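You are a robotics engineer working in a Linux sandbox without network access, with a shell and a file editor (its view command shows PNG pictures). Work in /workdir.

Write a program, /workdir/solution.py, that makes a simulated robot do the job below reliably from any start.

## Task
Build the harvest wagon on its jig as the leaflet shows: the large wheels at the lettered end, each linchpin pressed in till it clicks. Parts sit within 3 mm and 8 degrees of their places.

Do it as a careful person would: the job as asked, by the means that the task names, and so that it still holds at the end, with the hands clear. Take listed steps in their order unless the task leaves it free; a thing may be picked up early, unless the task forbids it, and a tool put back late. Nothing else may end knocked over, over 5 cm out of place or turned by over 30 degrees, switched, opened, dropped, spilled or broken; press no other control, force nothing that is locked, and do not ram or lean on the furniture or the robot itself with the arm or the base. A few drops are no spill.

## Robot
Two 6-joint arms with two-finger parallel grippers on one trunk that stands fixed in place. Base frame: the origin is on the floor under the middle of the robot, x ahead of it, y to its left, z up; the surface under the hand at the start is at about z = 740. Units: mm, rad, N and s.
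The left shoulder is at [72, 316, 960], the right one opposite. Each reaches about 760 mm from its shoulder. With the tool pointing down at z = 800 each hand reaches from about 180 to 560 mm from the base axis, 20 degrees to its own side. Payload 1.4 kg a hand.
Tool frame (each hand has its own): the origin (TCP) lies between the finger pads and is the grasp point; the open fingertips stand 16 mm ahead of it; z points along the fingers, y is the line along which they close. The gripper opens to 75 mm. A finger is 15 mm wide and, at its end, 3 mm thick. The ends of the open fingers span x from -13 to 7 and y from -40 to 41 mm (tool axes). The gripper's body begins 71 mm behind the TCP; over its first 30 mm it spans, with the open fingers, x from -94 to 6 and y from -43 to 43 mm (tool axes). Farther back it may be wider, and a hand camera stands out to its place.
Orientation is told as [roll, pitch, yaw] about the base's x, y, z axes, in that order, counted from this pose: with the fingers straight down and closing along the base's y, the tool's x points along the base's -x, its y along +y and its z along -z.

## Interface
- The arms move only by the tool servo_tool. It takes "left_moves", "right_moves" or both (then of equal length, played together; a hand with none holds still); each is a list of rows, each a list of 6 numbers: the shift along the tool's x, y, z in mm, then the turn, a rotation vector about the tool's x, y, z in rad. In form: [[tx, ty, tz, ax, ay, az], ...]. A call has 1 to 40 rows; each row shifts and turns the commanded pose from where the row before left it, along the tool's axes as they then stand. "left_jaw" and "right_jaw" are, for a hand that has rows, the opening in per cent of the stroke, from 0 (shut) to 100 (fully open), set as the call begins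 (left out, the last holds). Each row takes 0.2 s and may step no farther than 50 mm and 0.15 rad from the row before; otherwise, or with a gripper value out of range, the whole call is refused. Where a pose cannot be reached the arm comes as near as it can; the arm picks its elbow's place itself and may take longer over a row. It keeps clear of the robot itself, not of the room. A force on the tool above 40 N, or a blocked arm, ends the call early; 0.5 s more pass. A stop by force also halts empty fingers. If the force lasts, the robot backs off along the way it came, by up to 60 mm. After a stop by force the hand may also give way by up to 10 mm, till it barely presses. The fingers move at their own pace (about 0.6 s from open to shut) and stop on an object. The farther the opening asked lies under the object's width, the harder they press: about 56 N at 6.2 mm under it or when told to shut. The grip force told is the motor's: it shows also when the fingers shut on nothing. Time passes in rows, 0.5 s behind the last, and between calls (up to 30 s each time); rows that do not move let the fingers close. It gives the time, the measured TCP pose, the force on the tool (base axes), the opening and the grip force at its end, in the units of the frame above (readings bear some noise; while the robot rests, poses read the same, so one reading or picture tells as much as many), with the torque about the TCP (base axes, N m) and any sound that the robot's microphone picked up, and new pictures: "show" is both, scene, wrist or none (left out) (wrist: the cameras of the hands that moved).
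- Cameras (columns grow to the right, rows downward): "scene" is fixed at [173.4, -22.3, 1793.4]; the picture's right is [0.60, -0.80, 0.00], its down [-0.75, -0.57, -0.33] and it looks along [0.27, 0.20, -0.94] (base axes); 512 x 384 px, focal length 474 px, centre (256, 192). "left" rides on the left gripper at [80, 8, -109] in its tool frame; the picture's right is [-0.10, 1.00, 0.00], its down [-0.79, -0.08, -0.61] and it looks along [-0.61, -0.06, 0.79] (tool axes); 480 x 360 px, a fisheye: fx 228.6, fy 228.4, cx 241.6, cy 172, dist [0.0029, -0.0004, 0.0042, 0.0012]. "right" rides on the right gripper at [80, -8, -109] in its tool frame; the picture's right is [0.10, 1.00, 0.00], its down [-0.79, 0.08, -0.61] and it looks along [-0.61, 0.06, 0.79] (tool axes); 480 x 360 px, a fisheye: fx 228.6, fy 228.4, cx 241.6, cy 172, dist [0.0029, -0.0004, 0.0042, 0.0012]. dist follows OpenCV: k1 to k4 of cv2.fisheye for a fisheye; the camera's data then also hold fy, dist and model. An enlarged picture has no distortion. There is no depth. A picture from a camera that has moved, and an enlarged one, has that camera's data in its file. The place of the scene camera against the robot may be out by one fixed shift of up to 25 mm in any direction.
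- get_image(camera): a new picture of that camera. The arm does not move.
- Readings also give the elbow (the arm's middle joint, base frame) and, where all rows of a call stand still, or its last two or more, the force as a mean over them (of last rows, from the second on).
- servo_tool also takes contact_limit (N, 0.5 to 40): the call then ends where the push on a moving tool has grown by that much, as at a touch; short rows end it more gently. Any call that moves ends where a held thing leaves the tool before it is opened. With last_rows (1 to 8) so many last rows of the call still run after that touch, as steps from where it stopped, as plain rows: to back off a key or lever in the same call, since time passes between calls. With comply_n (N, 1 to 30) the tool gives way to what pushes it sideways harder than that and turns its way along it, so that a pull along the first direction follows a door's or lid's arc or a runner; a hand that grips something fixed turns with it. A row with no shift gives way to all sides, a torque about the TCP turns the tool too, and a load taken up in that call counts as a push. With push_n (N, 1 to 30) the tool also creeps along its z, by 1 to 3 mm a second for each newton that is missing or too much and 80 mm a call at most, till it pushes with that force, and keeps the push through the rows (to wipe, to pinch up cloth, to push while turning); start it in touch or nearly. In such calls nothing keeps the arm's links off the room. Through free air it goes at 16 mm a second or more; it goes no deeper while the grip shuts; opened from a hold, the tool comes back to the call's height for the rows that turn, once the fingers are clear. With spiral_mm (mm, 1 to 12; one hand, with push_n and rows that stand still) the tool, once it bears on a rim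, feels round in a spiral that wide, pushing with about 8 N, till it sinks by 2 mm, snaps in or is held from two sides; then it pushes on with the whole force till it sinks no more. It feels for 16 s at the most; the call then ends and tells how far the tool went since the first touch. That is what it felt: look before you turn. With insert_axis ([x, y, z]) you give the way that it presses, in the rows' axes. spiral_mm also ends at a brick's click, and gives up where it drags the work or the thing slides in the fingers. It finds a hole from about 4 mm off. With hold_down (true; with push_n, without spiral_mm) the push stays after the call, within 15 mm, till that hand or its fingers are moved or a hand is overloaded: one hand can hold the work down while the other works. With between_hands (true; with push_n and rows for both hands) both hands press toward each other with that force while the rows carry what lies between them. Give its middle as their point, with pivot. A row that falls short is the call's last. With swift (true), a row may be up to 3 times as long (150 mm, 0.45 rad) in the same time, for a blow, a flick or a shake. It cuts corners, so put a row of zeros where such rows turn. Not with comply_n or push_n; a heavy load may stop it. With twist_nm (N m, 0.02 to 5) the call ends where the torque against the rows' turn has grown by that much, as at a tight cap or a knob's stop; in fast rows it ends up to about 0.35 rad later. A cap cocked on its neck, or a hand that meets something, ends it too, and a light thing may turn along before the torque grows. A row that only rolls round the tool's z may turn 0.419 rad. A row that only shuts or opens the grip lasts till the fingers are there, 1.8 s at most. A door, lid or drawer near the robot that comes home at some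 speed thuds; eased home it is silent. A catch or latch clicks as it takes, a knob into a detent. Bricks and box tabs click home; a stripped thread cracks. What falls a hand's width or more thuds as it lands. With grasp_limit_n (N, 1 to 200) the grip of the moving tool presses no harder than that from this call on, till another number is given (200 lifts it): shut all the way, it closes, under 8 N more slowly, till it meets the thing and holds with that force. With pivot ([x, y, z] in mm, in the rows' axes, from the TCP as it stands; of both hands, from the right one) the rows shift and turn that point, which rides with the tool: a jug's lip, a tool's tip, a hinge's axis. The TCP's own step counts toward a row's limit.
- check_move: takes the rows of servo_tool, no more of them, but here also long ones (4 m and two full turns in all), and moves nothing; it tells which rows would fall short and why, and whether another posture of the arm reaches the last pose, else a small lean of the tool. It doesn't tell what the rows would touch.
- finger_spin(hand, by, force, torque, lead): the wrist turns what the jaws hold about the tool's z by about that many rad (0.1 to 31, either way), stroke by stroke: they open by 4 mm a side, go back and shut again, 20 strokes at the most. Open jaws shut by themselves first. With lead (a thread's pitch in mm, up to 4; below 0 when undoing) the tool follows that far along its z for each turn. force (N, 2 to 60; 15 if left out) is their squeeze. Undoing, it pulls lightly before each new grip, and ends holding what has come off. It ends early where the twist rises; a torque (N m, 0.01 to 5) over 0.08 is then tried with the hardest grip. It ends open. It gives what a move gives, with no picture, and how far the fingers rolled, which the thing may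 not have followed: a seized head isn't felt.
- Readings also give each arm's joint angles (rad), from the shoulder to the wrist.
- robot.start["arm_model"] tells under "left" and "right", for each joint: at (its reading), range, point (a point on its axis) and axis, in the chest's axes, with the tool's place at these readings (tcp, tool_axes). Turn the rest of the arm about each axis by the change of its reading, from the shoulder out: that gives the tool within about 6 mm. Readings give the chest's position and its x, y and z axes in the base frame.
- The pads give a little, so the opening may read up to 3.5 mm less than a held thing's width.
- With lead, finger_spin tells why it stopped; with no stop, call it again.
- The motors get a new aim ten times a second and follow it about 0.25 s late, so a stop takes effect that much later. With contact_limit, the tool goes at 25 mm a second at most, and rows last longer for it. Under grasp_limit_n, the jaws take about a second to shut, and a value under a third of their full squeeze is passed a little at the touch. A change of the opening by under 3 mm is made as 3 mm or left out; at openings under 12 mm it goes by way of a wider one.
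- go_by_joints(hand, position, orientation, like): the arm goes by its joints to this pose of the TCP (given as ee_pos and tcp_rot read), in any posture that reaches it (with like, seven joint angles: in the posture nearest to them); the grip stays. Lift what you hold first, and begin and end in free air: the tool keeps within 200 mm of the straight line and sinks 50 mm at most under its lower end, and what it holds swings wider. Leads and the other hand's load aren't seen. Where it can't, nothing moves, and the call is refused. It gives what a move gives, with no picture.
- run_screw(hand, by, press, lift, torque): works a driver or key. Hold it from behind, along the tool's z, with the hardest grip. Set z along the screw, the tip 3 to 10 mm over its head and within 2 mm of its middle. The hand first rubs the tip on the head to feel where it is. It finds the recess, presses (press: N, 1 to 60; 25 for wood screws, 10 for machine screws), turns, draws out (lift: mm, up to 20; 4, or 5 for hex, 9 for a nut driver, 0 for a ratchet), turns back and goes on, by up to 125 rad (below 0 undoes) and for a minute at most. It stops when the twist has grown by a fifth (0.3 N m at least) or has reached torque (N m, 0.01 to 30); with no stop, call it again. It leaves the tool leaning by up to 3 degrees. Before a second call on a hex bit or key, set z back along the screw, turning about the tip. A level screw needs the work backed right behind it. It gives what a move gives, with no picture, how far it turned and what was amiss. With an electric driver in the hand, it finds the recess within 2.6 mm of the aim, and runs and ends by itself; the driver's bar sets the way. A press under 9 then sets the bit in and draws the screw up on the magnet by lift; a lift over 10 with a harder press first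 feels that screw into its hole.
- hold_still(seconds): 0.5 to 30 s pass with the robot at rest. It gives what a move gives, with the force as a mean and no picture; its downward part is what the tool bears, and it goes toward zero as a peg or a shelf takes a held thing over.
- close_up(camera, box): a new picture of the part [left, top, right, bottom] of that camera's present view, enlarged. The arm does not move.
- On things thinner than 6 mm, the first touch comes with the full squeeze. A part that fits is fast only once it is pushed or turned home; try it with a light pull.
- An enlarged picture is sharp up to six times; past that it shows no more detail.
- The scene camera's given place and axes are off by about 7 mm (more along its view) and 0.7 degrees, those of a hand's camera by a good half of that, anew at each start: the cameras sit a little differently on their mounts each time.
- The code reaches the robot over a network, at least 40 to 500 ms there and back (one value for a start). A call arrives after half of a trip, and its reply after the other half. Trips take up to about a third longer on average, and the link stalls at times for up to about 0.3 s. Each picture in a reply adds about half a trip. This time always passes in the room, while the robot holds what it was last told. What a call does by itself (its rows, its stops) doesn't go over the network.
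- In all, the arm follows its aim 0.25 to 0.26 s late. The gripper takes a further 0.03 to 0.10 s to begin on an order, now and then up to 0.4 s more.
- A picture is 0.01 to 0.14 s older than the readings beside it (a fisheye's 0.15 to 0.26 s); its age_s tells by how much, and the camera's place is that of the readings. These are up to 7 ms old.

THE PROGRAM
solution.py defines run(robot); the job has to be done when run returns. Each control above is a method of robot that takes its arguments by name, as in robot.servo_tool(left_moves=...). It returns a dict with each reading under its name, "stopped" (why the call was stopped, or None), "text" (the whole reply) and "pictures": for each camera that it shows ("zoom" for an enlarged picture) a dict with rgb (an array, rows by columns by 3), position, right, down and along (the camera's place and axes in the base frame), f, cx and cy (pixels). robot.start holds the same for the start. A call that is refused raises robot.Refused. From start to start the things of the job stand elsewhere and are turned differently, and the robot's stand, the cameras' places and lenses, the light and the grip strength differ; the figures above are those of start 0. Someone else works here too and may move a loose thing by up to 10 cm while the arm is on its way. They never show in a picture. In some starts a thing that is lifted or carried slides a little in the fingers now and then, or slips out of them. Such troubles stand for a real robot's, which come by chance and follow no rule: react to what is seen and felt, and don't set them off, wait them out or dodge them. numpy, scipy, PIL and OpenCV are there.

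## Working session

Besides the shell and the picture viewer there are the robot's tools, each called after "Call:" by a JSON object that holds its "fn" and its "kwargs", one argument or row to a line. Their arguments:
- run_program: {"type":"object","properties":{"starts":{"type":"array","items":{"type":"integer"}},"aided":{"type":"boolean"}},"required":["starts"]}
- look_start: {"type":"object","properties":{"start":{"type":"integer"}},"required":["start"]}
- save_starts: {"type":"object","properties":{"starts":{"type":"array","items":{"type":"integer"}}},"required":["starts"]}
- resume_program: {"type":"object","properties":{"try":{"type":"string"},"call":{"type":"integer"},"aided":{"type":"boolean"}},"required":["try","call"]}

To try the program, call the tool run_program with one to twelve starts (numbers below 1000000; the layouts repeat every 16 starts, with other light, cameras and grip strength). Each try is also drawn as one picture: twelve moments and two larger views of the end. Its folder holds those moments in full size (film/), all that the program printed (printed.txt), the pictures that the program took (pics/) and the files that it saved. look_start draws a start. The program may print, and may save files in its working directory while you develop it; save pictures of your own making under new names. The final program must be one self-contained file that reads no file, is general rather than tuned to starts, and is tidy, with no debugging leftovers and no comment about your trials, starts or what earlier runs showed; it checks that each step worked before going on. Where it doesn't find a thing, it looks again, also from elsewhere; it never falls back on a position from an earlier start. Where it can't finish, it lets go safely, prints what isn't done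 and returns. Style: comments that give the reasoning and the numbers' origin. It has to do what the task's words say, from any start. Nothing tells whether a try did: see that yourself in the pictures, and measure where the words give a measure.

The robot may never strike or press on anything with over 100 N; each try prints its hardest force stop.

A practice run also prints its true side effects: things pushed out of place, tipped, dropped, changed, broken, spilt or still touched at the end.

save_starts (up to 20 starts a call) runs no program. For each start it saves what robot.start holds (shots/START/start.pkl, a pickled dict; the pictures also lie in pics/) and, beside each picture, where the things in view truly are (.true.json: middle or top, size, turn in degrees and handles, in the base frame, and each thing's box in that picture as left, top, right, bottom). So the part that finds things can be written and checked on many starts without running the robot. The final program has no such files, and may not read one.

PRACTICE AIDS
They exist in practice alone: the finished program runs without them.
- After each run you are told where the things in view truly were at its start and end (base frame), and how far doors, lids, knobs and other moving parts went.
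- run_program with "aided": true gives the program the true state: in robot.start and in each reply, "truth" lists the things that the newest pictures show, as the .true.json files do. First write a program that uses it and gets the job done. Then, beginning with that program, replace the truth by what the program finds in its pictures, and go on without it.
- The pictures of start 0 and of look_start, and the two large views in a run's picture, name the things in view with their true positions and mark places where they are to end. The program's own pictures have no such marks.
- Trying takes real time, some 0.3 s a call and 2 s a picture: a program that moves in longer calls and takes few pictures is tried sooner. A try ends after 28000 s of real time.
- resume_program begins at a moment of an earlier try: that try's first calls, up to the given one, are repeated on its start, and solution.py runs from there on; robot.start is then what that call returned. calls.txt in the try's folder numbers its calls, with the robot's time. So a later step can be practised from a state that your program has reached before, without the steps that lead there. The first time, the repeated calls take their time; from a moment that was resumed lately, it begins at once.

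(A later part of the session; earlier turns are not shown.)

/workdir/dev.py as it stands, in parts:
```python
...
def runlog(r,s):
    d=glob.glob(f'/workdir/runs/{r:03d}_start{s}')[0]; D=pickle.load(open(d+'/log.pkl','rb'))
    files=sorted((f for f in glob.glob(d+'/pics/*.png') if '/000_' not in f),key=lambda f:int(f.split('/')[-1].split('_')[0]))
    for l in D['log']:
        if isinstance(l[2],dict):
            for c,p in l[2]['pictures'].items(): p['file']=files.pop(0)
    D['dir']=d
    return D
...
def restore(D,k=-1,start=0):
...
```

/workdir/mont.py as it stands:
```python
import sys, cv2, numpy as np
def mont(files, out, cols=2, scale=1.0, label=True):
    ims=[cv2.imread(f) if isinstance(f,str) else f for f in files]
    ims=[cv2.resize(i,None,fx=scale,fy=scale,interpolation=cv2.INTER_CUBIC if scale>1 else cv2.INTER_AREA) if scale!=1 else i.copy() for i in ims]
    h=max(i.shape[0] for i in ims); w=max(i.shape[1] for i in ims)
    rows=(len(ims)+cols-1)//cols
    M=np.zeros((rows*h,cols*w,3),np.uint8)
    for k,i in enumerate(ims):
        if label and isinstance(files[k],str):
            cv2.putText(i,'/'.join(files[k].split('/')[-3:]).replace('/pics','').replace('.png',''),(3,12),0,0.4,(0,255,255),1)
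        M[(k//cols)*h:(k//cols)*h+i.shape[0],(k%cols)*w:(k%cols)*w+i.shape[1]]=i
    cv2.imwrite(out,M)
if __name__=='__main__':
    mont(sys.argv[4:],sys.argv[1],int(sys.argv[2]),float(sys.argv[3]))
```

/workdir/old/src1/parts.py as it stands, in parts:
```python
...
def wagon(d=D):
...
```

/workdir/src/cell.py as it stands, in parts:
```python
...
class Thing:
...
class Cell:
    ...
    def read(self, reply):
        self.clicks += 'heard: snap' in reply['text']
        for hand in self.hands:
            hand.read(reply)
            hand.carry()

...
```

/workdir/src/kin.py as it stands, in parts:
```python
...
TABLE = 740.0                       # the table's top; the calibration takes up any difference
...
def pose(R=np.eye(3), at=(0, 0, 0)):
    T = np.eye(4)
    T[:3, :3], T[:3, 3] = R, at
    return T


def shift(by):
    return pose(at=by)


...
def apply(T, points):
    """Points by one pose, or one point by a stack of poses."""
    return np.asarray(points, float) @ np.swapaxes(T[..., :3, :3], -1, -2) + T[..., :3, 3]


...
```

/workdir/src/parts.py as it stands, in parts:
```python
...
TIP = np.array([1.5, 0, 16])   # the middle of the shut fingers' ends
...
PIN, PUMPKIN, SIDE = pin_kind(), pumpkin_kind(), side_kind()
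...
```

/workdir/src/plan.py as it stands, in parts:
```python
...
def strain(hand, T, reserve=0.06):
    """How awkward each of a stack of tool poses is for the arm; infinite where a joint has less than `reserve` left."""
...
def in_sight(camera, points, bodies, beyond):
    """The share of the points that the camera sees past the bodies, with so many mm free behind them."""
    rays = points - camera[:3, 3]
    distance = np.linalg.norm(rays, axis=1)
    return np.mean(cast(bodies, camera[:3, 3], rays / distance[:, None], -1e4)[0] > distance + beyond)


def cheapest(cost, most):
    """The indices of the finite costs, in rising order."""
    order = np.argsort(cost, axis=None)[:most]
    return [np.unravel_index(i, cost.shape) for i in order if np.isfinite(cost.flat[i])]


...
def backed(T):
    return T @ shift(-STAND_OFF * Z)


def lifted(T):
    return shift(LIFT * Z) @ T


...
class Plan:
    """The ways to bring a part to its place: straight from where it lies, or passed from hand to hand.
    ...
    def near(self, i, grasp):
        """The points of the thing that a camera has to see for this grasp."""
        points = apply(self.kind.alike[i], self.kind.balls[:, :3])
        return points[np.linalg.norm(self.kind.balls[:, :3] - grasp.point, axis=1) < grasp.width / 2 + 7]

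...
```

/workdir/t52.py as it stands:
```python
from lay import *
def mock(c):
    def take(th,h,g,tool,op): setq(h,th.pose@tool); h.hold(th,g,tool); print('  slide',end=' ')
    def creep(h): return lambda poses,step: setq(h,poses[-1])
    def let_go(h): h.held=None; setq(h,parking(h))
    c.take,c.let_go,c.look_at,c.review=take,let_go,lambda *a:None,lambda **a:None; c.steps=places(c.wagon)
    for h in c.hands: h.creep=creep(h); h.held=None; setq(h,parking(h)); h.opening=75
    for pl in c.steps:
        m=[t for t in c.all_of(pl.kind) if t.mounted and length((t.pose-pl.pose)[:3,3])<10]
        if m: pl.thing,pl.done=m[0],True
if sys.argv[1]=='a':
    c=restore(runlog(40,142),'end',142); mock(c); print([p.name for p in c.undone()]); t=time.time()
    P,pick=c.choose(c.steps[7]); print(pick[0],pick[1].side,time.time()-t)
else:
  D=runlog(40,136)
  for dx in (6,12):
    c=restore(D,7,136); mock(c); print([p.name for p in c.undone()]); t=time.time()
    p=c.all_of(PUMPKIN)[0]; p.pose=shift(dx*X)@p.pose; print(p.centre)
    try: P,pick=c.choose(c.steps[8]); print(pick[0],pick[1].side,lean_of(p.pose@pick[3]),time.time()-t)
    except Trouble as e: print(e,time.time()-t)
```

View /workdir/v/a152.png

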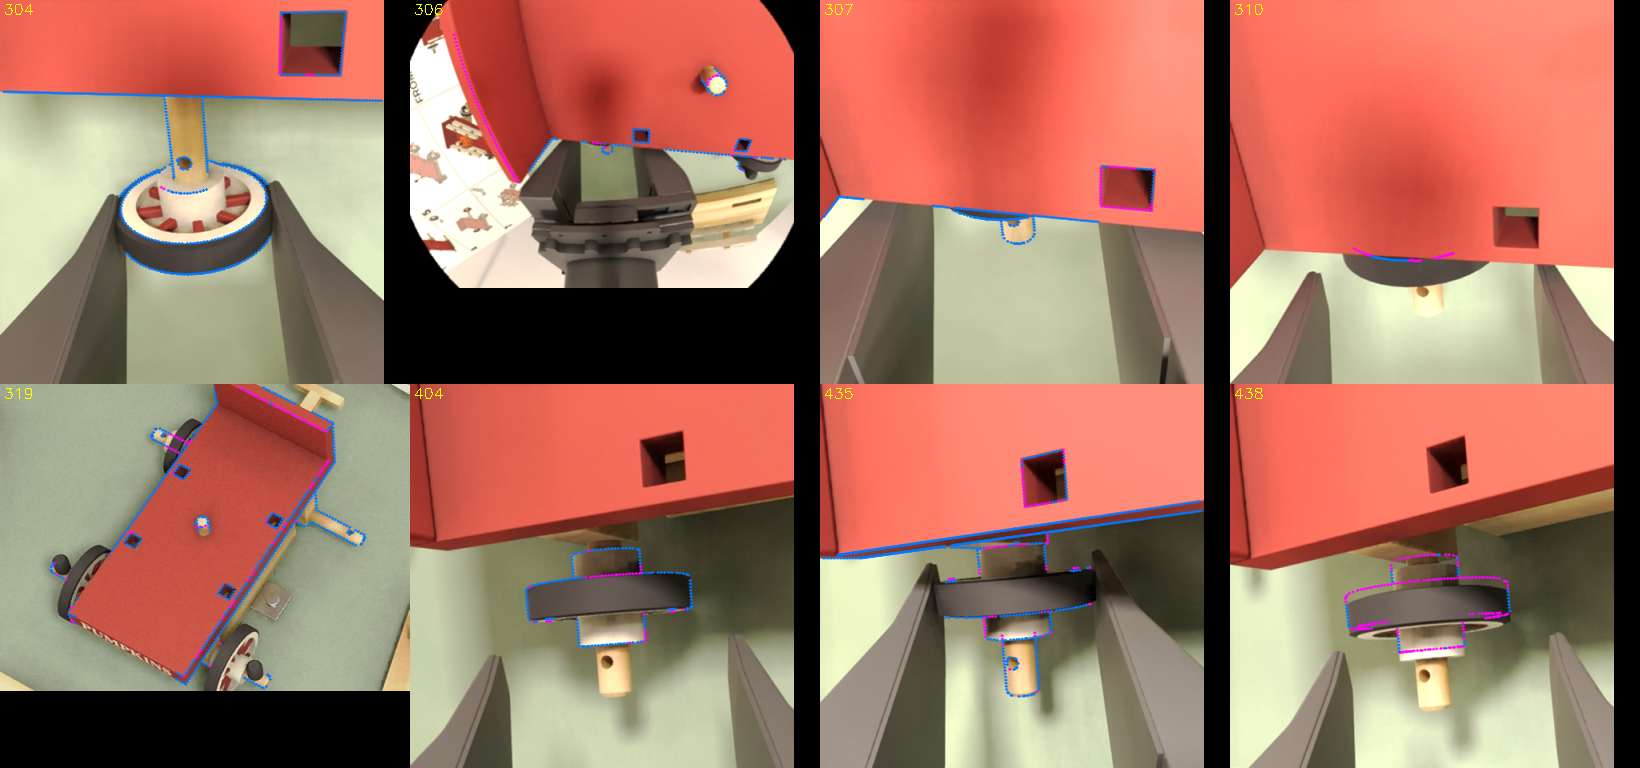

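View /workdir/v/a.png

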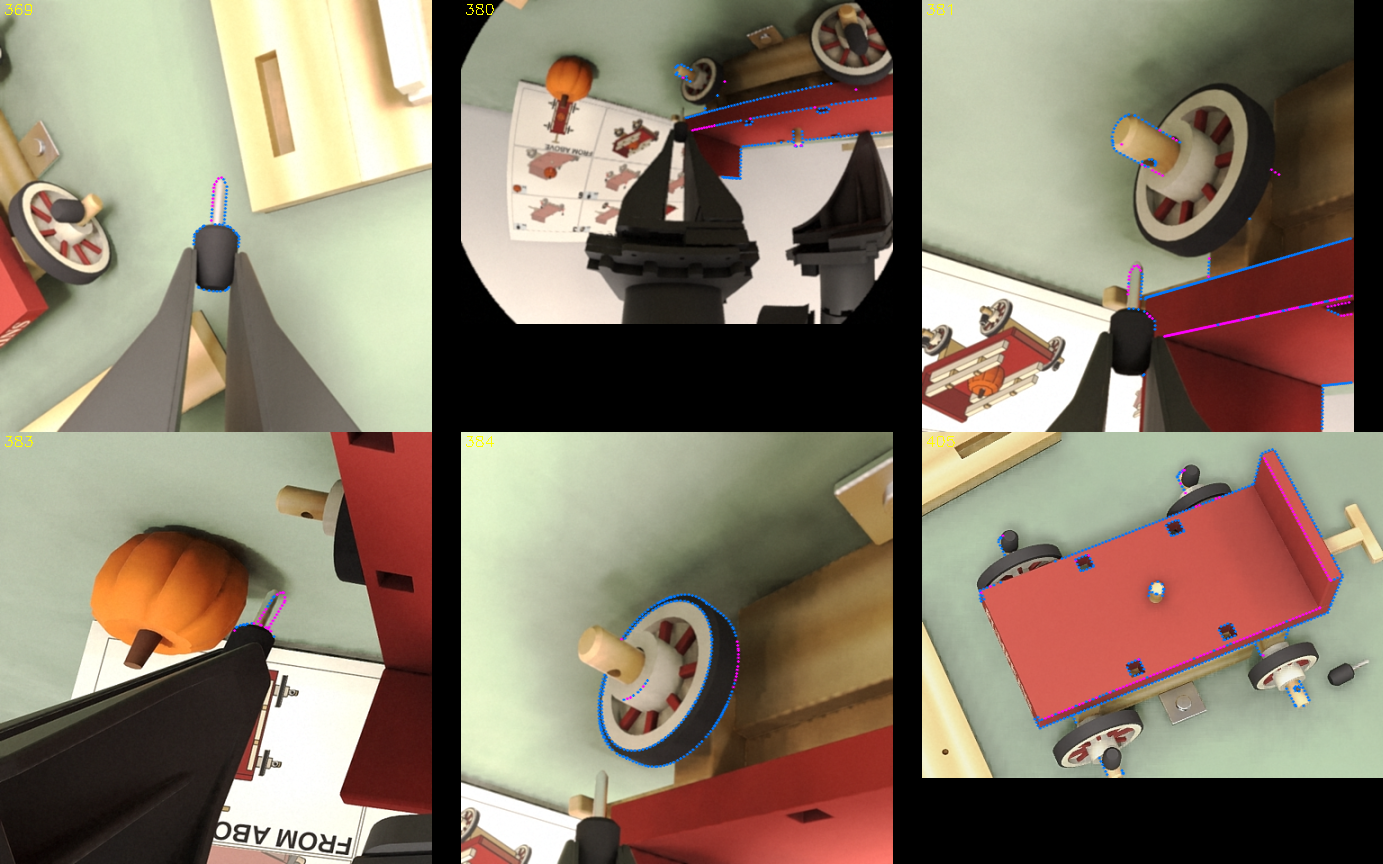

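```bash
cd /workdir; export OMP_NUM_THREADS=1; cat > t53.py <<'E'
from lay import *
from collections import Counter
exec(open('t52.py').read().split("if sys.argv")[0])
D=runlog(41,155); ks=[i for i,(t,S) in enumerate(D['snaps']) if t=='trouble']
c=restore(D,ks[2],155); mock(c); w=c.wagon[:3,3]; print('wagon',w)
for t in c.things:
    if not t.mounted: print(t.kind.name,t.centre-w,t.pose[:3,2])
E
python3 t53.py; sed -n 60,176p src/parts.py; cat src/cell.py | sed -n 1,315p
```

```text
wagon [549.32 179.55 740.  ]
rack [ -30.65 -224.78    7.43] [ 0.   -0.01  1.  ]
rack [-102.01  187.35    8.37] [-0. -0.  1.]
pin block [-149.89   -1.96    8.4 ] [0.01 0.   1.  ]
stake side [ -41.14 -252.82   28.85] [0. 0. 1.]
stake side [-106.32  217.04   29.99] [-0.   -0.01  1.  ]
pumpkin [ 165.09 -150.3    27.24] [0.03 0.01 1.  ]
FINGER_BALLS = {s: as_balls(FINGERS[s], (3, 5, 9), (0, 0.7, 2)) for s in (1, -1)}
PALM_BALLS = as_balls(PALM, (13, 25, 15, 10), (3, 6, 3, 2))


def gripper(T, opening, fingers=FINGERS):
    return [(fingers[s], T @ shift(s * opening / 2 * Y)) for s in (1, -1)] + [(PALM, T)]


def gripper_balls(opening):
    return np.vstack([FINGER_BALLS[s] + (0, s * opening / 2, 0, 0) for s in (1, -1)] + [PALM_BALLS])


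class Grasp:
    """A tool pose in a part's frame: the spot `pad` (x, z) of the pads closes on `point`, where it is `width` wide."""

    def __init__(self, point, attitude, width, cost, pad=(0, PINCH)):
        self.point, self.width, self.cost = np.array(point, float), width, cost
        self.tool = shift(point) @ attitude @ shift((-pad[0], 0, -pad[1]))
        # The openings for coming in and for letting go; below 12 mm the fingers would first swing wider.
        self.opening, self.release = max(width + 7, 12.5), max(width + 4, 12.5)


class Kind:
    """A sort of thing: its shape, the turns that leave it alike, the ways to hold it and the ways it can rest."""

    def __init__(self, name, solids, grasps=(), spins=1, flip=None, tilts=(0,)):
        self.name, self.shape, self.round = name, Shape(solids), spins > 2
        self.balls = as_balls(solids, [max(3, self.shape.radius / 8)] * len(solids), [0] * len(solids))
        alike = [turn(Z, 360 * i / spins) for i in range(spins)]
        self.alike = np.array(alike + ([T @ flip for T in alike] if flip is not None else []))
        itself = [(self.shape, np.eye(4))]
        self.grasps = [g for g in grasps if gap(carried(g.tool, gripper_balls(g.opening)), itself) > 1.5]
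        rests = [turn(X, tilt) @ shift(-self.shape.centre) for tilt in tilts]
        self.rests = [shift(-apply(T, self.balls[:, :3])[:, 2].min() * Z) @ T for T in rests]

    def resting_on(self, point, ray):
        """All the poses in which it would rest at the height of `point`, with its middle on the ray through it."""
        return [shift(point + (ray / ray[2] - Z) * apply(T, self.shape.centre)[2]) @ turn(Z, yaw) @ T
                for T in self.rests for yaw in np.arange(0, 360, 350 / self.shape.radius)]

    def nose(self, T, way):
        """The point of its axis that leads when the thing goes that way from this pose."""
        ahead = np.sign(way @ T[:3, 2])
        return Z * ahead * (self.balls[:, 2] * ahead).max()


def from_above(lean, roll=0):
    """The tool's attitude when it closes along y and comes down z, leaning about y and rolled about x (degrees)."""
    return turn(X, roll) @ turn(Y, lean) @ pose(DOWN)


def wheel_kind(name, R):
    """The axis is z. Held across its tread it can go all the way home; by its faces it can be reached from afar."""
    solids = [lathe([(-4.4, R - 0.6), (-3.8, R), (3.8, R), (4.4, R - 0.6)], 'black', sides=40),
              lathe([(-4.43, R - 1.85), (4.43, R - 1.85)], 'white', sides=40),
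              lathe([(-4.46, R - 6), (4.46, R - 6)], sides=20),                                 # web and spokes
              lathe([(-HUB, 9), (HUB, 9)], 'white', sides=24)]
    grasps = [Grasp(0 * X, from_above(90 + a), 2 * R, abs(a) / 60 + (z - 10) / 10, (0, z))
              for a in range(-90, 91, 15) for z in (10, 12.5)]
    grasps += [Grasp((R - 5) * X, turn(X, 90) @ from_above(90 + a), 8.8, 1 + abs(a) / 60, (0, 11)) for a in range(-60, 61, 15)]
    # It rests on its tread, on its hub's end, or propped on both.
    return Kind(name, solids, grasps, 48, turn(X, 180), (90, 0, np.degrees(np.arctan2(HUB - 4.4, R - 9.6))))


def pin_kind():
    """The origin is under the head. The shaft serves to lend it to the other hand."""
    solids = [lathe([(0, 3.7), (1.8, 5.5), (12, 5.5), (15, 3.5)], 'black', sides=24),
              lathe([(-13, 0.6), (-11, 1.6), (0.5, 1.6)], 'steel', sides=12)]
    # Far off, the hand has to lie flat and yet keep its camera up, so the leans are finer there.
    leans = [*range(-135, 136, 15)]
    grasps = [Grasp(z * Z, from_above(a), width, cost + min(abs(a), 360 - a) / 150, (1.5, 13))
              for z, width, cost, angles in ((7.5, 11, 0, leans), (11, 11, 0.2, leans + [-64, -56, -52, -48]),
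                                             (-9, 3.2, 0, range(75, 241, 15))) for a in angles]
    # End to end it can be taken from right beside something, but only to be laid down elsewhere.
    grasps += [Grasp(1 * Z, turn(X, s * 90) @ from_above(90), 28, 2, (3, 13)) for s in (1, -1)]
    return Kind('linchpin', solids, grasps, 48, tilts=(90,))


def pumpkin_kind():
    """Eight lobes, whose grooves are 8 per cent deep, and a stem."""
    profile = [(0, 15.7), (5.3, 23), (15, 26.1), (25, 26.1), (34.7, 23), (40, 15.7)]
    t = np.radians(np.linspace(-22.5, 22.5, 7))
    arc = np.c_[np.cos(t), np.sin(t), 0 * t] * (0.92 + 0.08 * np.cos(4 * t))[:, None]
    lobe = np.vstack([np.vstack([r * arc, 0 * Z]) + z * Z for z, r in profile])
    solids = [Solid(apply(turn(Z, a), lobe), 'orange') for a in range(0, 360, 45)]
    solids.append(lathe([(39.8, 4), (52, 2.8)], 'stem', sides=12))
    grasps = [Grasp((20 + abs(roll) / 10) * Z, from_above(a, roll), 52.5, abs(a) / 90 + abs(roll) / 20, (0, 8 + abs(roll) / 10))
              for a in range(-120, 121, 12) for roll in (0, -15, 15, -30, 30)]
    # Farthest off, only the stem can be reached: the hand has to lie so flat that its camera needs the stem's height.
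    grasps += [Grasp(48 * Z, from_above(a), 6.5, 2, (2, 13)) for a in range(-68, -47, 2)]
    return Kind('pumpkin', solids, grasps, 48, tilts=(0, 72))


def side_kind():
    """The origin is midway between the stakes' feet; x runs along the rails."""
    solids = [box((-77.8, 77.8), (-4.35, 4.35), z, 'white') for z in ((13.4, 25.4), (37.7, 50))]
    solids += [box((x - 4, x + 4), (-3.9, 3.9), (0, 53), 'wood') for x in (-SOCKETS[0], SOCKETS[0])]
    grasps = [Grasp((x, 0, 43.5), from_above(a), 8.7, abs(a) / 90 + abs(x) / 25)
              for x in (0, -15, 15, -45, 45) for a in range(-60, 61, 10)]
    # Lying flat, it is taken across both rails.
    grasps += [Grasp((x, 0, 31.7), turn(X, s * 90) @ from_above(a), 36.6, 1 + abs(a) / 90, (0, 13))
               for x in (0, -55, 55) for s in (1, -1) for a in (0, -30, 30)]
    return Kind('stake side', solids, grasps, 2, tilts=(0, 90))


LARGE, SMALL = wheel_kind('large wheel', 27.9), wheel_kind('small wheel', 21.9)
PIN, PUMPKIN, SIDE = pin_kind(), pumpkin_kind(), side_kind()
RACK = Kind('rack', [box((-100, 100), (-50, 50), (0, 16), 'wood')])
BLOCK = Kind('pin block', [box((-85, 85), (-20, 20), (0, 16), 'wood')],
             [Grasp((x, 0, 10), from_above(a), 40, abs(a) / 90 + abs(x) / 50) for x in range(-60, 61, 20) for a in (-30, 0, 30)], 2)
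BLOCK_HOLES = [shift((x, 0, 16)) for x in (-63, -21, 21, 63)]


def rack_places(mirror):
    """Where a rack holds its parts. The two racks are mirror images."""
    return {LARGE: shift((-58, -30 * mirror, 34.5)) @ ON_AXLE, SMALL: shift((52, -30 * mirror, 28.5)) @ ON_AXLE,
            SIDE: shift((0, 30 * mirror, 3))}


# ---------------------------------------------------------------------------------------- what is on the table

NEEDED = {RACK: 2, BLOCK: 1, LARGE: 2, SMALL: 2, SIDE: 2, PUMPKIN: 1, PIN: 4}
HOLDERS = {RACK, BLOCK}
RESTING = np.array([8, 8, 1.5, 0.03, 0.03, 0.2])   # how far a thing that rests on something may be off its guess
# Real things score 0.55 to 0.85 and shadows up to 0.35. Seen edge on against its pale rack, a stake side may score 0.4.
# A pin is so small that a dark corner may pass for one with 0.5.
SURE, SURE_IN_RACK, SURE_OF_PIN = 0.48, 0.35, 0.56
# The robot's trunk as the cameras show it: the beam that the arms stand on, its column, the mast and the shoulders.
TRUNK = Shape([box((-70, 171), (-425, 425), (797, 861)), box((-70, 80), (-100, 100), (0, 800)), box((-70, 40), (-60, 60), (860, 1800))]
              + [box((15, 105), (y - 45, y + 45), (860, 1000)) for y in (-300, 300)])


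class Thing:
    def __init__(self, kind, T, score=1.0):
        self.kind, self.pose, self.found, self.score = kind, T, T, score
        self.mounted, self.setbacks = False, 0

    @property
    def body(self):
        return self.kind.shape, self.pose

    @property
    def centre(self):
        return apply(self.pose, self.kind.shape.centre)

    def gap_to(self, other):
        return gap(carried(self.pose, self.kind.balls), [other.body])

    def overlaps(self, other):
        near = min(self.kind.shape.radius, other.kind.shape.radius) / 3
        return length(self.centre - other.centre) < near or self.gap_to(other) < -2

    def astray(self):
        """How far it is from where it was found, as a share of the 5 cm or the 30 degrees that are allowed."""
        twist = twist_of(self.pose @ inv(self.found), self.found[:3, 3])
        return max(length(twist[:3]) / 50, length(twist[3:]) / np.radians(30))

    def rides_on(self, other):
        """Whether it moves when the other does: it is the other, or it stands in that holder."""
        return self is other or (other.kind in HOLDERS and not self.mounted and self.centre[2] > TABLE + 12
                                 and self.gap_to(other) < 1)


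class TopView:
    """A picture laid flat on the plane `height` above the table and sorted by colour, against the table's green."""
    CELL = 2.5
    GRID = np.stack(np.meshgrid(np.arange(160, 1000, CELL), np.arange(-650, 750, CELL), indexing='ij'), -1)

    def __init__(self, picture, height):
        points = np.insert(self.GRID, 2, TABLE + height, 2)
        pixels = picture.project(points.reshape(-1, 3)).reshape(self.GRID.shape)
        seen = picture.inside(pixels)
        F = features(picture.sample(pixels))
        green = seen & (F[..., 2] / 0.9 - F[..., 1] / 1.8 > 0.1) & (F[..., 1] < 0.05)
        light, warm, yellow = np.moveaxis(F - (np.median(F[green], 0) if green.any() else features(RGB[0])), -1, 0)
        # The bounds lie between the materials' values in features().
        self.red = seen & (warm > 1.1) & (yellow < 0.1)
        self.orange = seen & (warm > 0.9) & (yellow > 0.3)
        self.wood = seen & (warm > 0.25) & (warm < 1.0) & (yellow > -0.03) & (light > -0.2)
        self.white = seen & (warm - yellow > 0.15) & (warm < 0.5) & (yellow < 0) & (light > 0.05)
        self.table = seen & (np.abs(warm) < 0.13) & (light > -0.3) & ~self.white
        # Black things are told from shadows by being darker than all round them, within a wheel's width.
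        around = cv2.morphologyEx(light, cv2.MORPH_CLOSE, np.ones((9, 9), np.uint8))
        self.black = seen & (around - light > 0.16) & (light < -0.12) & (warm < 0.8)
        self.contrast = np.abs(light)

    def blobs(self, mask, least, most):
        """The points of each patch of that area (mm²), those that stand out most from the table first."""
        _, labels, stats, _ = cv2.connectedComponentsWithStats(mask.astype(np.uint8))
        patches = [labels == i for i, cells in enumerate(stats[:, cv2.CC_STAT_AREA]) if i and least < cells * self.CELL ** 2 < most]
        return [self.GRID[patch] for patch in sorted(patches, key=lambda patch: -self.contrast[patch].max())]

    def slabs(self, mask, size, most):
        """Poses on the table of the oblongs of this size that the mask fills best and the table borders."""
        image = mask.astype(np.float32) - self.table
        k = np.arange(-48, 49) * self.CELL
        offsets = np.stack(np.meshgrid(k, k, indexing='ij'), -1)
        scores, yaws = [], np.arange(0, 180, 6)
        for yaw in yaws:
            outside = (np.abs(offsets @ turn(Z, yaw)[:2, :2]) - np.array(size) / 2).max(-1)
            inner, border = outside < 0, (outside > 2) & (outside < 12)
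            scores.append(cv2.filter2D(image, -1, (inner / inner.sum() - border / border.sum()).astype(np.float32)))
        best, score, found = np.argmax(scores, 0), np.max(scores, 0), []
        while len(found) < most and score.max() > 0.8:   # of a possible 2
            i = np.unravel_index(score.argmax(), score.shape)
            found.append(shift((*self.GRID[i], TABLE)) @ turn(Z, yaws[best[i]]))
            score[np.linalg.norm(self.GRID - self.GRID[i], axis=-1) < 70] = 0
        return found


class Cell:
    """The wagon, the things round it and the two hands, in a world frame that the wagon fixes."""

    def __init__(self, robot):
        self.robot, self.things, self.sightings = robot, [], []
        self.doubted = []       # spots where a thing was thought to be in vain; only a hand's camera may find one there again
        self.base = np.eye(4)   # the robot's base frame in the world
        self.wagon, self.scene, self.leaflet, self.clicks = None, None, [], 0
        self.hands = [Hand(self, 'left'), Hand(self, 'right')]

    def read(self, reply):
        self.clicks += 'heard: snap' in reply['text']
        for hand in self.hands:
            hand.read(reply)
            hand.carry()

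    def play(self, ways, **options):
        """Moves one hand or both through their joints' aims. A stop or a shortfall is Trouble."""
        rows = {hand.side: hand.rows(aims) for hand, aims in ways.items()}
        for batch in np.array_split(range(n := max(map(len, rows.values()))), (n + 39) // 40):
            moves = {f'{side}_moves': [own[i] if i < len(own) else [0] * 6 for i in batch] for side, own in rows.items()}
            reply = self.robot.servo_tool(**moves, **options)
            self.read(reply)
            if reply['stopped'] or 'out of reach' in reply['text']:
                self.read(self.robot.hold_still(seconds=0.6))   # till the soft joints have stopped swinging
                for hand in ways:
                    hand.rest()
                raise Trouble(reply['stopped'] or 'a pose was out of reach')

    def other(self, hand):
        return self.hands[hand is self.hands[0]]

    def all_of(self, kind):
        return [thing for thing in self.things if thing.kind is kind]

    def missing(self):
        return [kind for kind, number in NEEDED.items() if len(self.all_of(kind)) < number]

    def holders(self):
        return [thing for thing in self.things if thing.kind in HOLDERS]

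    def forget(self, thing):
        self.things = [known for known in self.things if not known.rides_on(thing)]

    def bodies(self, *without):
        return ([thing.body for thing in self.things if thing not in without]
                + [(WAGON, self.wagon)] * (self.wagon is not None and WAGON not in without))

    def scenery(self, *without):
        """All that may hide an edge or lie behind it."""
        return self.bodies(*without) + [body for hand in self.hands if hand not in without for body in hand.bodies()] + self.leaflet

    def surroundings(self):
        """What the arms keep away from, besides the job's own things.

        The table ends about 370 mm left of the wagon and a wall follows. To the right of the job's things lies
        other work: it is low near the robot, and a leaflet stands farther back. Fingertips may brush the table.
        """
        y = self.wagon[1, 3]
        right = min([y - 330] + [thing.centre[1] - 60 for thing in self.things]) - 90
        room_ = Shape([box((0, 1500), (-1500, 1500), (0, TABLE - 2)), box((-500, 1500), (y + 480, 1500), (0, 2000)),
                       box((180, 1500), (-1500, right), (0, TABLE + 90)), box((560, 1500), (-1500, right), (0, 1100))])
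        return [(room_, np.eye(4)), (TRUNK, self.base)] + self.leaflet

    # ---- calibration

    def sight_wagon(self, pictures, spread, search):
        """Fits the wagon to pictures of one camera and corrects that camera's pose in them. None if it isn't seen."""
        centre = apply(self.wagon, 50 * Z)
        fit = Fit(pictures, [(WAGON, self.wagon)], self.scenery(WAGON), centre, spread, search=search,
                  rounds=(8, 6, 4, 3, 1.5) if search > 10 else (4, 2.5, 1.5))
        if fit.agreement < 0.55 or fit.count < 50:
            return None
        for picture in pictures:
            picture.camera = inv(fit.motion) @ picture.camera
        return fit

    def calibrate(self):
        """Least squares for the base's pose and the arms' errors, from all the camera poses that the wagon gave."""
        centre = apply(self.wagon, 50 * Z)
        usual = np.r_[np.zeros(6), USUAL_ERRORS, USUAL_ERRORS]
        spread = np.r_[30, 30, 8, 0.004, 0.008, 0.06, ERROR_SPREAD, ERROR_SPREAD]
        # Backlash and bending that the model lacks leave about 0.8 mm and 0.2 degrees.
        slack = np.diag([0.8 ** 2] * 3 + [0.0035 ** 2] * 3)
        for _ in range(3):
            x = np.concatenate([twist_of(self.base, centre)] + [hand.errors for hand in self.hands])
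            normal, pull = np.diag(spread ** -2), (usual - x) / spread ** 2
            for hand, q, camera, covariance in self.sightings:
                T, arm = hand.tool_at(q), hand.jacobian(q + hand.bend(q), apply(inv(self.base), centre))
                tilt = np.c_[np.cross(T[:3, :3].T, centre - apply(T, PINCH * Z)), T[:3, :3].T].T
                own = np.c_[arm, arm * hand.levers(q), tilt]
                J = np.hstack([np.eye(6)] + [own * (hand is other) for other in self.hands])
                weighted = J.T @ np.linalg.inv(covariance + slack)
                normal += weighted @ J
                pull += weighted @ twist_of(camera @ inv(T @ hand.mount), centre)
            x += np.linalg.solve(normal, pull)
            self.base = motion(x[:6], centre)
            for hand, errors in zip(self.hands, np.split(x[6:], 2)):
                hand.errors = errors

    # ---- finding things

    def find_wagon(self, picture):
        view = TopView(picture, BED_TOP)
        best = None
        for slab, yaw in itertools.product(view.slabs(view.red, (190, 90), 2), (0, 180)):
            T = slab @ turn(Z, yaw)
            fit = Fit([picture], [(WAGON, T)], self.scenery(), T[:3, 3], (20, 20, 20, 0.04, 0.04, 0.1), search=20)
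            if fit.agreement > 0.5 and fit.count > (best[0] if best else 50):
                best = fit.count, fit.motion @ T
        if best:
            T = best[1]
            self.wagon = shift((*T[:2, 3], TABLE)) @ turn(Z, np.degrees(np.arctan2(T[1, 0], T[0, 0])))

    def best_of(self, kind, guesses, pictures, search, without=(), least=SURE, spread=RESTING):
        """The thing at the guess that scores best after fitting; None if no guess is borne out."""
        others, picture, ranked = self.scenery(*without), pictures[-1], []
        for T in guesses:
            scale = picture.scale(T[:3, 3])
            line = Outline(picture, (kind.shape, T), others, np.clip(kind.shape.radius * scale / 10, 1.5, 6))
            if len(line.points) > 8:
                ranked.append((line.best_shift(max(search * scale, 2))[1] if len(guesses) > 1 else 1, len(ranked), T))
        found = []
        for _, _, T in sorted(ranked, reverse=True)[:5]:
            fit = Fit(pictures, [(kind.shape, T)], others, apply(T, kind.shape.centre), spread, search=search,
                      rounds=(6, 4, 3, 1.5))
            DEV.setdefault('cands', []).append((kind.name, fit.motion @ T, getattr(picture, "call", 0), fit.agreement, fit.score, fit.count, fit.expected))  #D
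            if fit.score > least and fit.count >= max(22, fit.expected / 3):
                found.append(Thing(kind, fit.motion @ T, fit.score))
        return max(found, key=lambda thing: thing.score, default=None)

    def by_stem(self, pumpkin, picture):
        """A pumpkin rests at any tilt and its outline hardly tells at which. So it is turned till its stem lies on brown."""
        eye, centre, others = picture.camera[:3, 3], apply(pumpkin.pose, 20 * Z), self.scenery(pumpkin)
        brown = features(RGB[MATERIAL['stem']])

        def brownness(T):
            stem = apply(T, np.outer((41, 44, 47, 50), Z))
            seen = cast([(PUMPKIN.shape, T)] + others, eye, np.array([unit(point - eye) for point in stem]))[1] == MATERIAL['stem']
            off = (features(picture.sample(picture.project(stem)[None]))[0] - brown) * (0.6, 1, 1.5)
            return seen @ (np.exp(-(off ** 2).sum(1) / 0.4 ** 2) - 0.3)

        upright, *tilted = [shift(centre) @ turn(Z, yaw) @ turn(X, tilt) @ shift(-20 * Z) for tilt in range(0, 141, 10)
                            for yaw in np.arange(0, 360, 10 / (np.sin(np.radians(tilt)) + 0.02))]
        # From straight above, the stem's end glares as pale as wood; so upright is always tried.
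        poses = [upright] + [T for T in sorted(tilted, key=brownness)[-4:] if brownness(T) > 0.3]
        guesses = [T @ turn(Z, spin) for T in poses for spin in (0, 15, 30)]
        return self.best_of(PUMPKIN, guesses, [picture], 4, [pumpkin], spread=(6, 6, 1.5, 0.15, 0.15, 0.15))

    def adopt(self, found):
        """Adds those of the things found that are missing and have room where they seem to be, the surest first."""
        for thing in sorted(filter(None, found), key=lambda thing: -thing.score):
            rivals = [known for known in self.things if (known.kind in HOLDERS) == (thing.kind in HOLDERS)]
            if thing.kind in self.missing() and self.near_job(thing.centre) and not any(map(thing.overlaps, rivals)):
                self.things.append(thing)

    def near_job(self, point):
        """The kit is laid out round the wagon; what lies elsewhere belongs to the floor, the robot or other work."""
        x, y, _ = point - self.wagon[:3, 3]
        return -300 < x < 300 and -480 < y < 400

    def survey(self, eye, wide):
        """Seeks whatever is missing. Colours suggest the places; a model's fit to an enlargement decides."""
        if HOLDERS & set(self.missing()):
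            view = TopView(wide, 16)
            for kind, size, mask in ((RACK, (200, 100), view.wood | view.white), (BLOCK, (170, 40), view.wood)):
                if kind in self.missing():
                    self.adopt([self.best_of(kind, [T], [wide], 10) for T in view.slabs(mask, size, NEEDED[kind] + 2)])
        for rack in self.all_of(RACK):
            if {LARGE, SMALL, SIDE} & set(self.missing()) and eye.sees(rack.centre):
                self.adopt(self.contents(rack, eye))
        for kind in (PUMPKIN, SIDE, LARGE, SMALL, PIN):
            for thing in self.strays(kind, eye, wide) if kind in self.missing() else ():
                self.adopt([thing])
                if kind not in self.missing():
                    break

    def contents(self, rack, eye):
        """The wheels and the stake side in a rack, by the arrangement that explains its picture best."""
        pictures = [eye.zoom(rack.centre + 20 * Z, 270)]
        inside = [thing for thing in self.things if thing is not rack and thing.rides_on(rack)]
        ways = [[self.best_of(kind, [rack.pose @ turn(Z, yaw) @ T], pictures, 3, inside, SURE_IN_RACK)
                 for kind, T in rack_places(mirror).items()] for yaw in (0, 180) for mirror in (1, -1)]
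        return max(ways, key=lambda found: sum(thing.score for thing in found if thing))

    def strays(self, kind, eye, wide):
        """Tries this kind of thing on each patch of its colours that no known thing explains."""
        view, origin, radius = TopView(wide, 10), wide.camera[:3, 3], kind.shape.radius
        mask = {PUMPKIN: view.orange, PIN: view.black, SIDE: view.white}.get(kind, view.black | view.white)
        rays = np.insert(view.GRID[mask], 2, TABLE + 10, 1) - origin
        behind = cast(self.scenery(), origin, rays / np.linalg.norm(rays, axis=1)[:, None])[1]
        mask[mask] = np.isin(behind, [MATERIAL[name] for name in ('table', 'wood', 'red')])
        if kind is not PIN:   # joins up a wheel's spokes or a side's rails
            mask = cv2.morphologyEx(mask.astype(np.uint8), cv2.MORPH_CLOSE, np.ones((7, 7), np.uint8))
        blobs = [blob for blob in view.blobs(mask, radius ** 2 / 5, 8 * radius ** 2) if self.near_job(np.r_[blob.mean(0), 0])]
        floors = [holder.body for holder in self.holders()] + [(WAGON, self.wagon)]
        for blob in blobs[:14]:
            ray = unit(np.r_[blob.mean(0), TABLE + 10] - origin)
            under = origin + ray * cast(floors, origin, ray[None])[0][0]
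            guesses = kind.resting_on(under, ray)
            if under[2] > TABLE + 1:   # it may also lie on the table, in front of what the ray meets
                guesses += kind.resting_on(origin + ray * (TABLE - origin[2]) / ray[2], ray)
            if kind is PIN:
                guesses += [T for block in self.all_of(BLOCK) for T in block.pose @ BLOCK_HOLES
                            if length(np.cross(apply(T, 7.5 * Z) - origin, ray)) < 12]
            picture = eye.zoom(under + 10 * ray / ray[2], 3 * radius + 40)
            thing = self.best_of(kind, guesses, [picture], 4 + radius / 5, least={PIN: SURE_OF_PIN, PUMPKIN: SURE / 2}.get(kind, SURE))
            if thing and kind is PUMPKIN:
                thing = self.by_stem(thing, picture)
            if thing and (wide.fisheye or all(length(thing.centre - spot) > 10 for spot in self.doubted)):
                yield thing

    def find_leaflet(self, picture):
        """The white patch beyond the wagon's tongue. It leans back by about 30 degrees, so a prism on that patch,
        leaning by 20, holds it."""
        view = TopView(picture, 0)
        x, y = np.moveaxis(view.GRID - self.wagon[:2, 3], -1, 0)
        blob = max(view.blobs(view.white & (x > 155) & (x < 420) & (np.abs(y) < 330), 5000, np.inf), key=len, default=None)
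        if blob is not None:
            corners = blob[ConvexHull(blob).vertices]
            prism = Solid([(x + 0.35 * z, y, TABLE + z) for x, y in corners for z in (0, 300)])
            self.leaflet = [(Shape([prism]), np.eye(4))]
```

```bash
cd /workdir; export OMP_NUM_THREADS=1; cat >> t53.py <<'E'
print([ (k,P[:3,3]-w,P[:3,2]) for k,P,call,*r in D['cands'] if k=='linchpin' and call>384 and r[1]>.56][:3])
P=[P for k,P,call,*r in D['cands'] if k=='linchpin' and call>384 and r[1]>.56][0]
pin=Thing(PIN,P); c.things.append(pin); p=Plan(c,pin,c.steps[7]); print('feasible',p.feasible)
poses=P@p.tools; widths=np.array([g.width for g in p.grasps]); digs=apply(poses,TIP)[...,2]-np.abs(poses[...,2,1])*(widths/2+4)<TABLE
for h in c.hands:
    cost=strain(h,poses)+np.where(digs,np.inf,0); idx=cheapest(cost,None); C=Counter()
    for i,g in idx:
        T=poses[i,g]; r=why(c,p.spaces[h],[T,backed(T)],p.grasps[g].width+4) or why(c,p.spaces[h],[T,lifted(T)],p.grasps[g].width+4)
        if r is None: r='sight %.1f'%in_sight(T@shift(-15*Z)@h.mount,apply(P,p.near(i,p.grasps[g])),p.spaces[h].bodies,-1)
        C[r]+=1
    print(h.side,len(idx),C.most_common(8))
E
python3 t53.py | tail -4
```

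```text
[('linchpin', array([-5.24, 67.08,  5.25]), array([ 0.02,  1.  , -0.  ])), ('linchpin', array([-4.95, 66.9 ,  5.24]), array([-0.03,  1.  ,  0.  ])), ('linchpin', array([ -23.31, -107.63,    5.41]), array([-0.87,  0.49,  0.  ]))]
feasible True
left 131 [('finger-wagon[0]@0', 35), ('finger-room[0]@0', 25), ('palm-large wheel[0]@0', 20), ('finger-large wheel[0]@0', 19), ('finger-rack[0]@0', 15), ('sight 0.0', 8), ('sight 1.0', 3), ('palm-stake side[0]@0', 2)]
right 2 [('palm-large wheel[0]@0', 1), ('finger-large wheel[0]@0', 1)]
```

```bash
cd /workdir; export OMP_NUM_THREADS=1; cat > t54.py <<'E'
from lay import *
D=runlog(41,155); w=[S for t,S in D['snaps'] if t=='prep'][0]['wagon'][:3,3]
seen=set()
for k,P,call,a,s,n,e in sorted(D['cands'],key=lambda c:(c[2],-c[4])):
    if k=='linchpin' and 384<call<470 and s>.5 and call not in seen: seen.add(call); print(call,(P[:3,3]-w).round(),P[:3,2],round(a,2),round(s,2),n,e)
E
python3 t54.py; python3 ov.py 41 155 4 0.7 412p 413p 414p 445 | tail -1
```

```text
398 [-5. 67.  5.] [ 0.02  1.   -0.  ] 0.78 0.7 20 27
403 [ -23. -108.    5.] [-0.87  0.49  0.  ] 0.67 0.58 22 40
414 [-75.  80.   6.] [-0.76 -0.65  0.  ] 0.63 0.53 18 32
415 [105. -69.   6.] [-1.   -0.08  0.  ] 0.82 0.7 48 64
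437 [101. -70.   6.] [-0.99 -0.15  0.  ] 0.91 0.77 59 67
464 [-72. -37.   6.] [ 0.32  0.95 -0.  ] 0.69 0.53 26 38
466 [102. -70.   6.] [-0.99 -0.14  0.  ] 0.88 0.75 57 66
4
```

View /workdir/v/a.png

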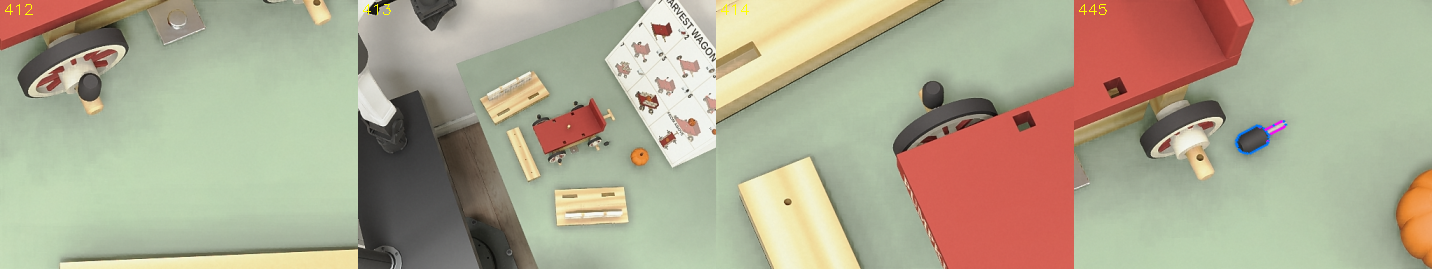

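```bash
cd /workdir; export OMP_NUM_THREADS=1; sed -i "s/call>384 and r\[1\]>.56\]\[0\]/call==466 and r[1]>.7][0]/" t53.py; python3 t53.py | tail -3
```

```text
feasible True
left 24 [('finger-small wheel[0]@0', 11), ('palm-large wheel[0]@0', 10), ('palm-large wheel[3]@0', 2), ('finger-wagon[0]@0', 1)]
right 2 [('finger-small wheel[0]@0', 2)]
```

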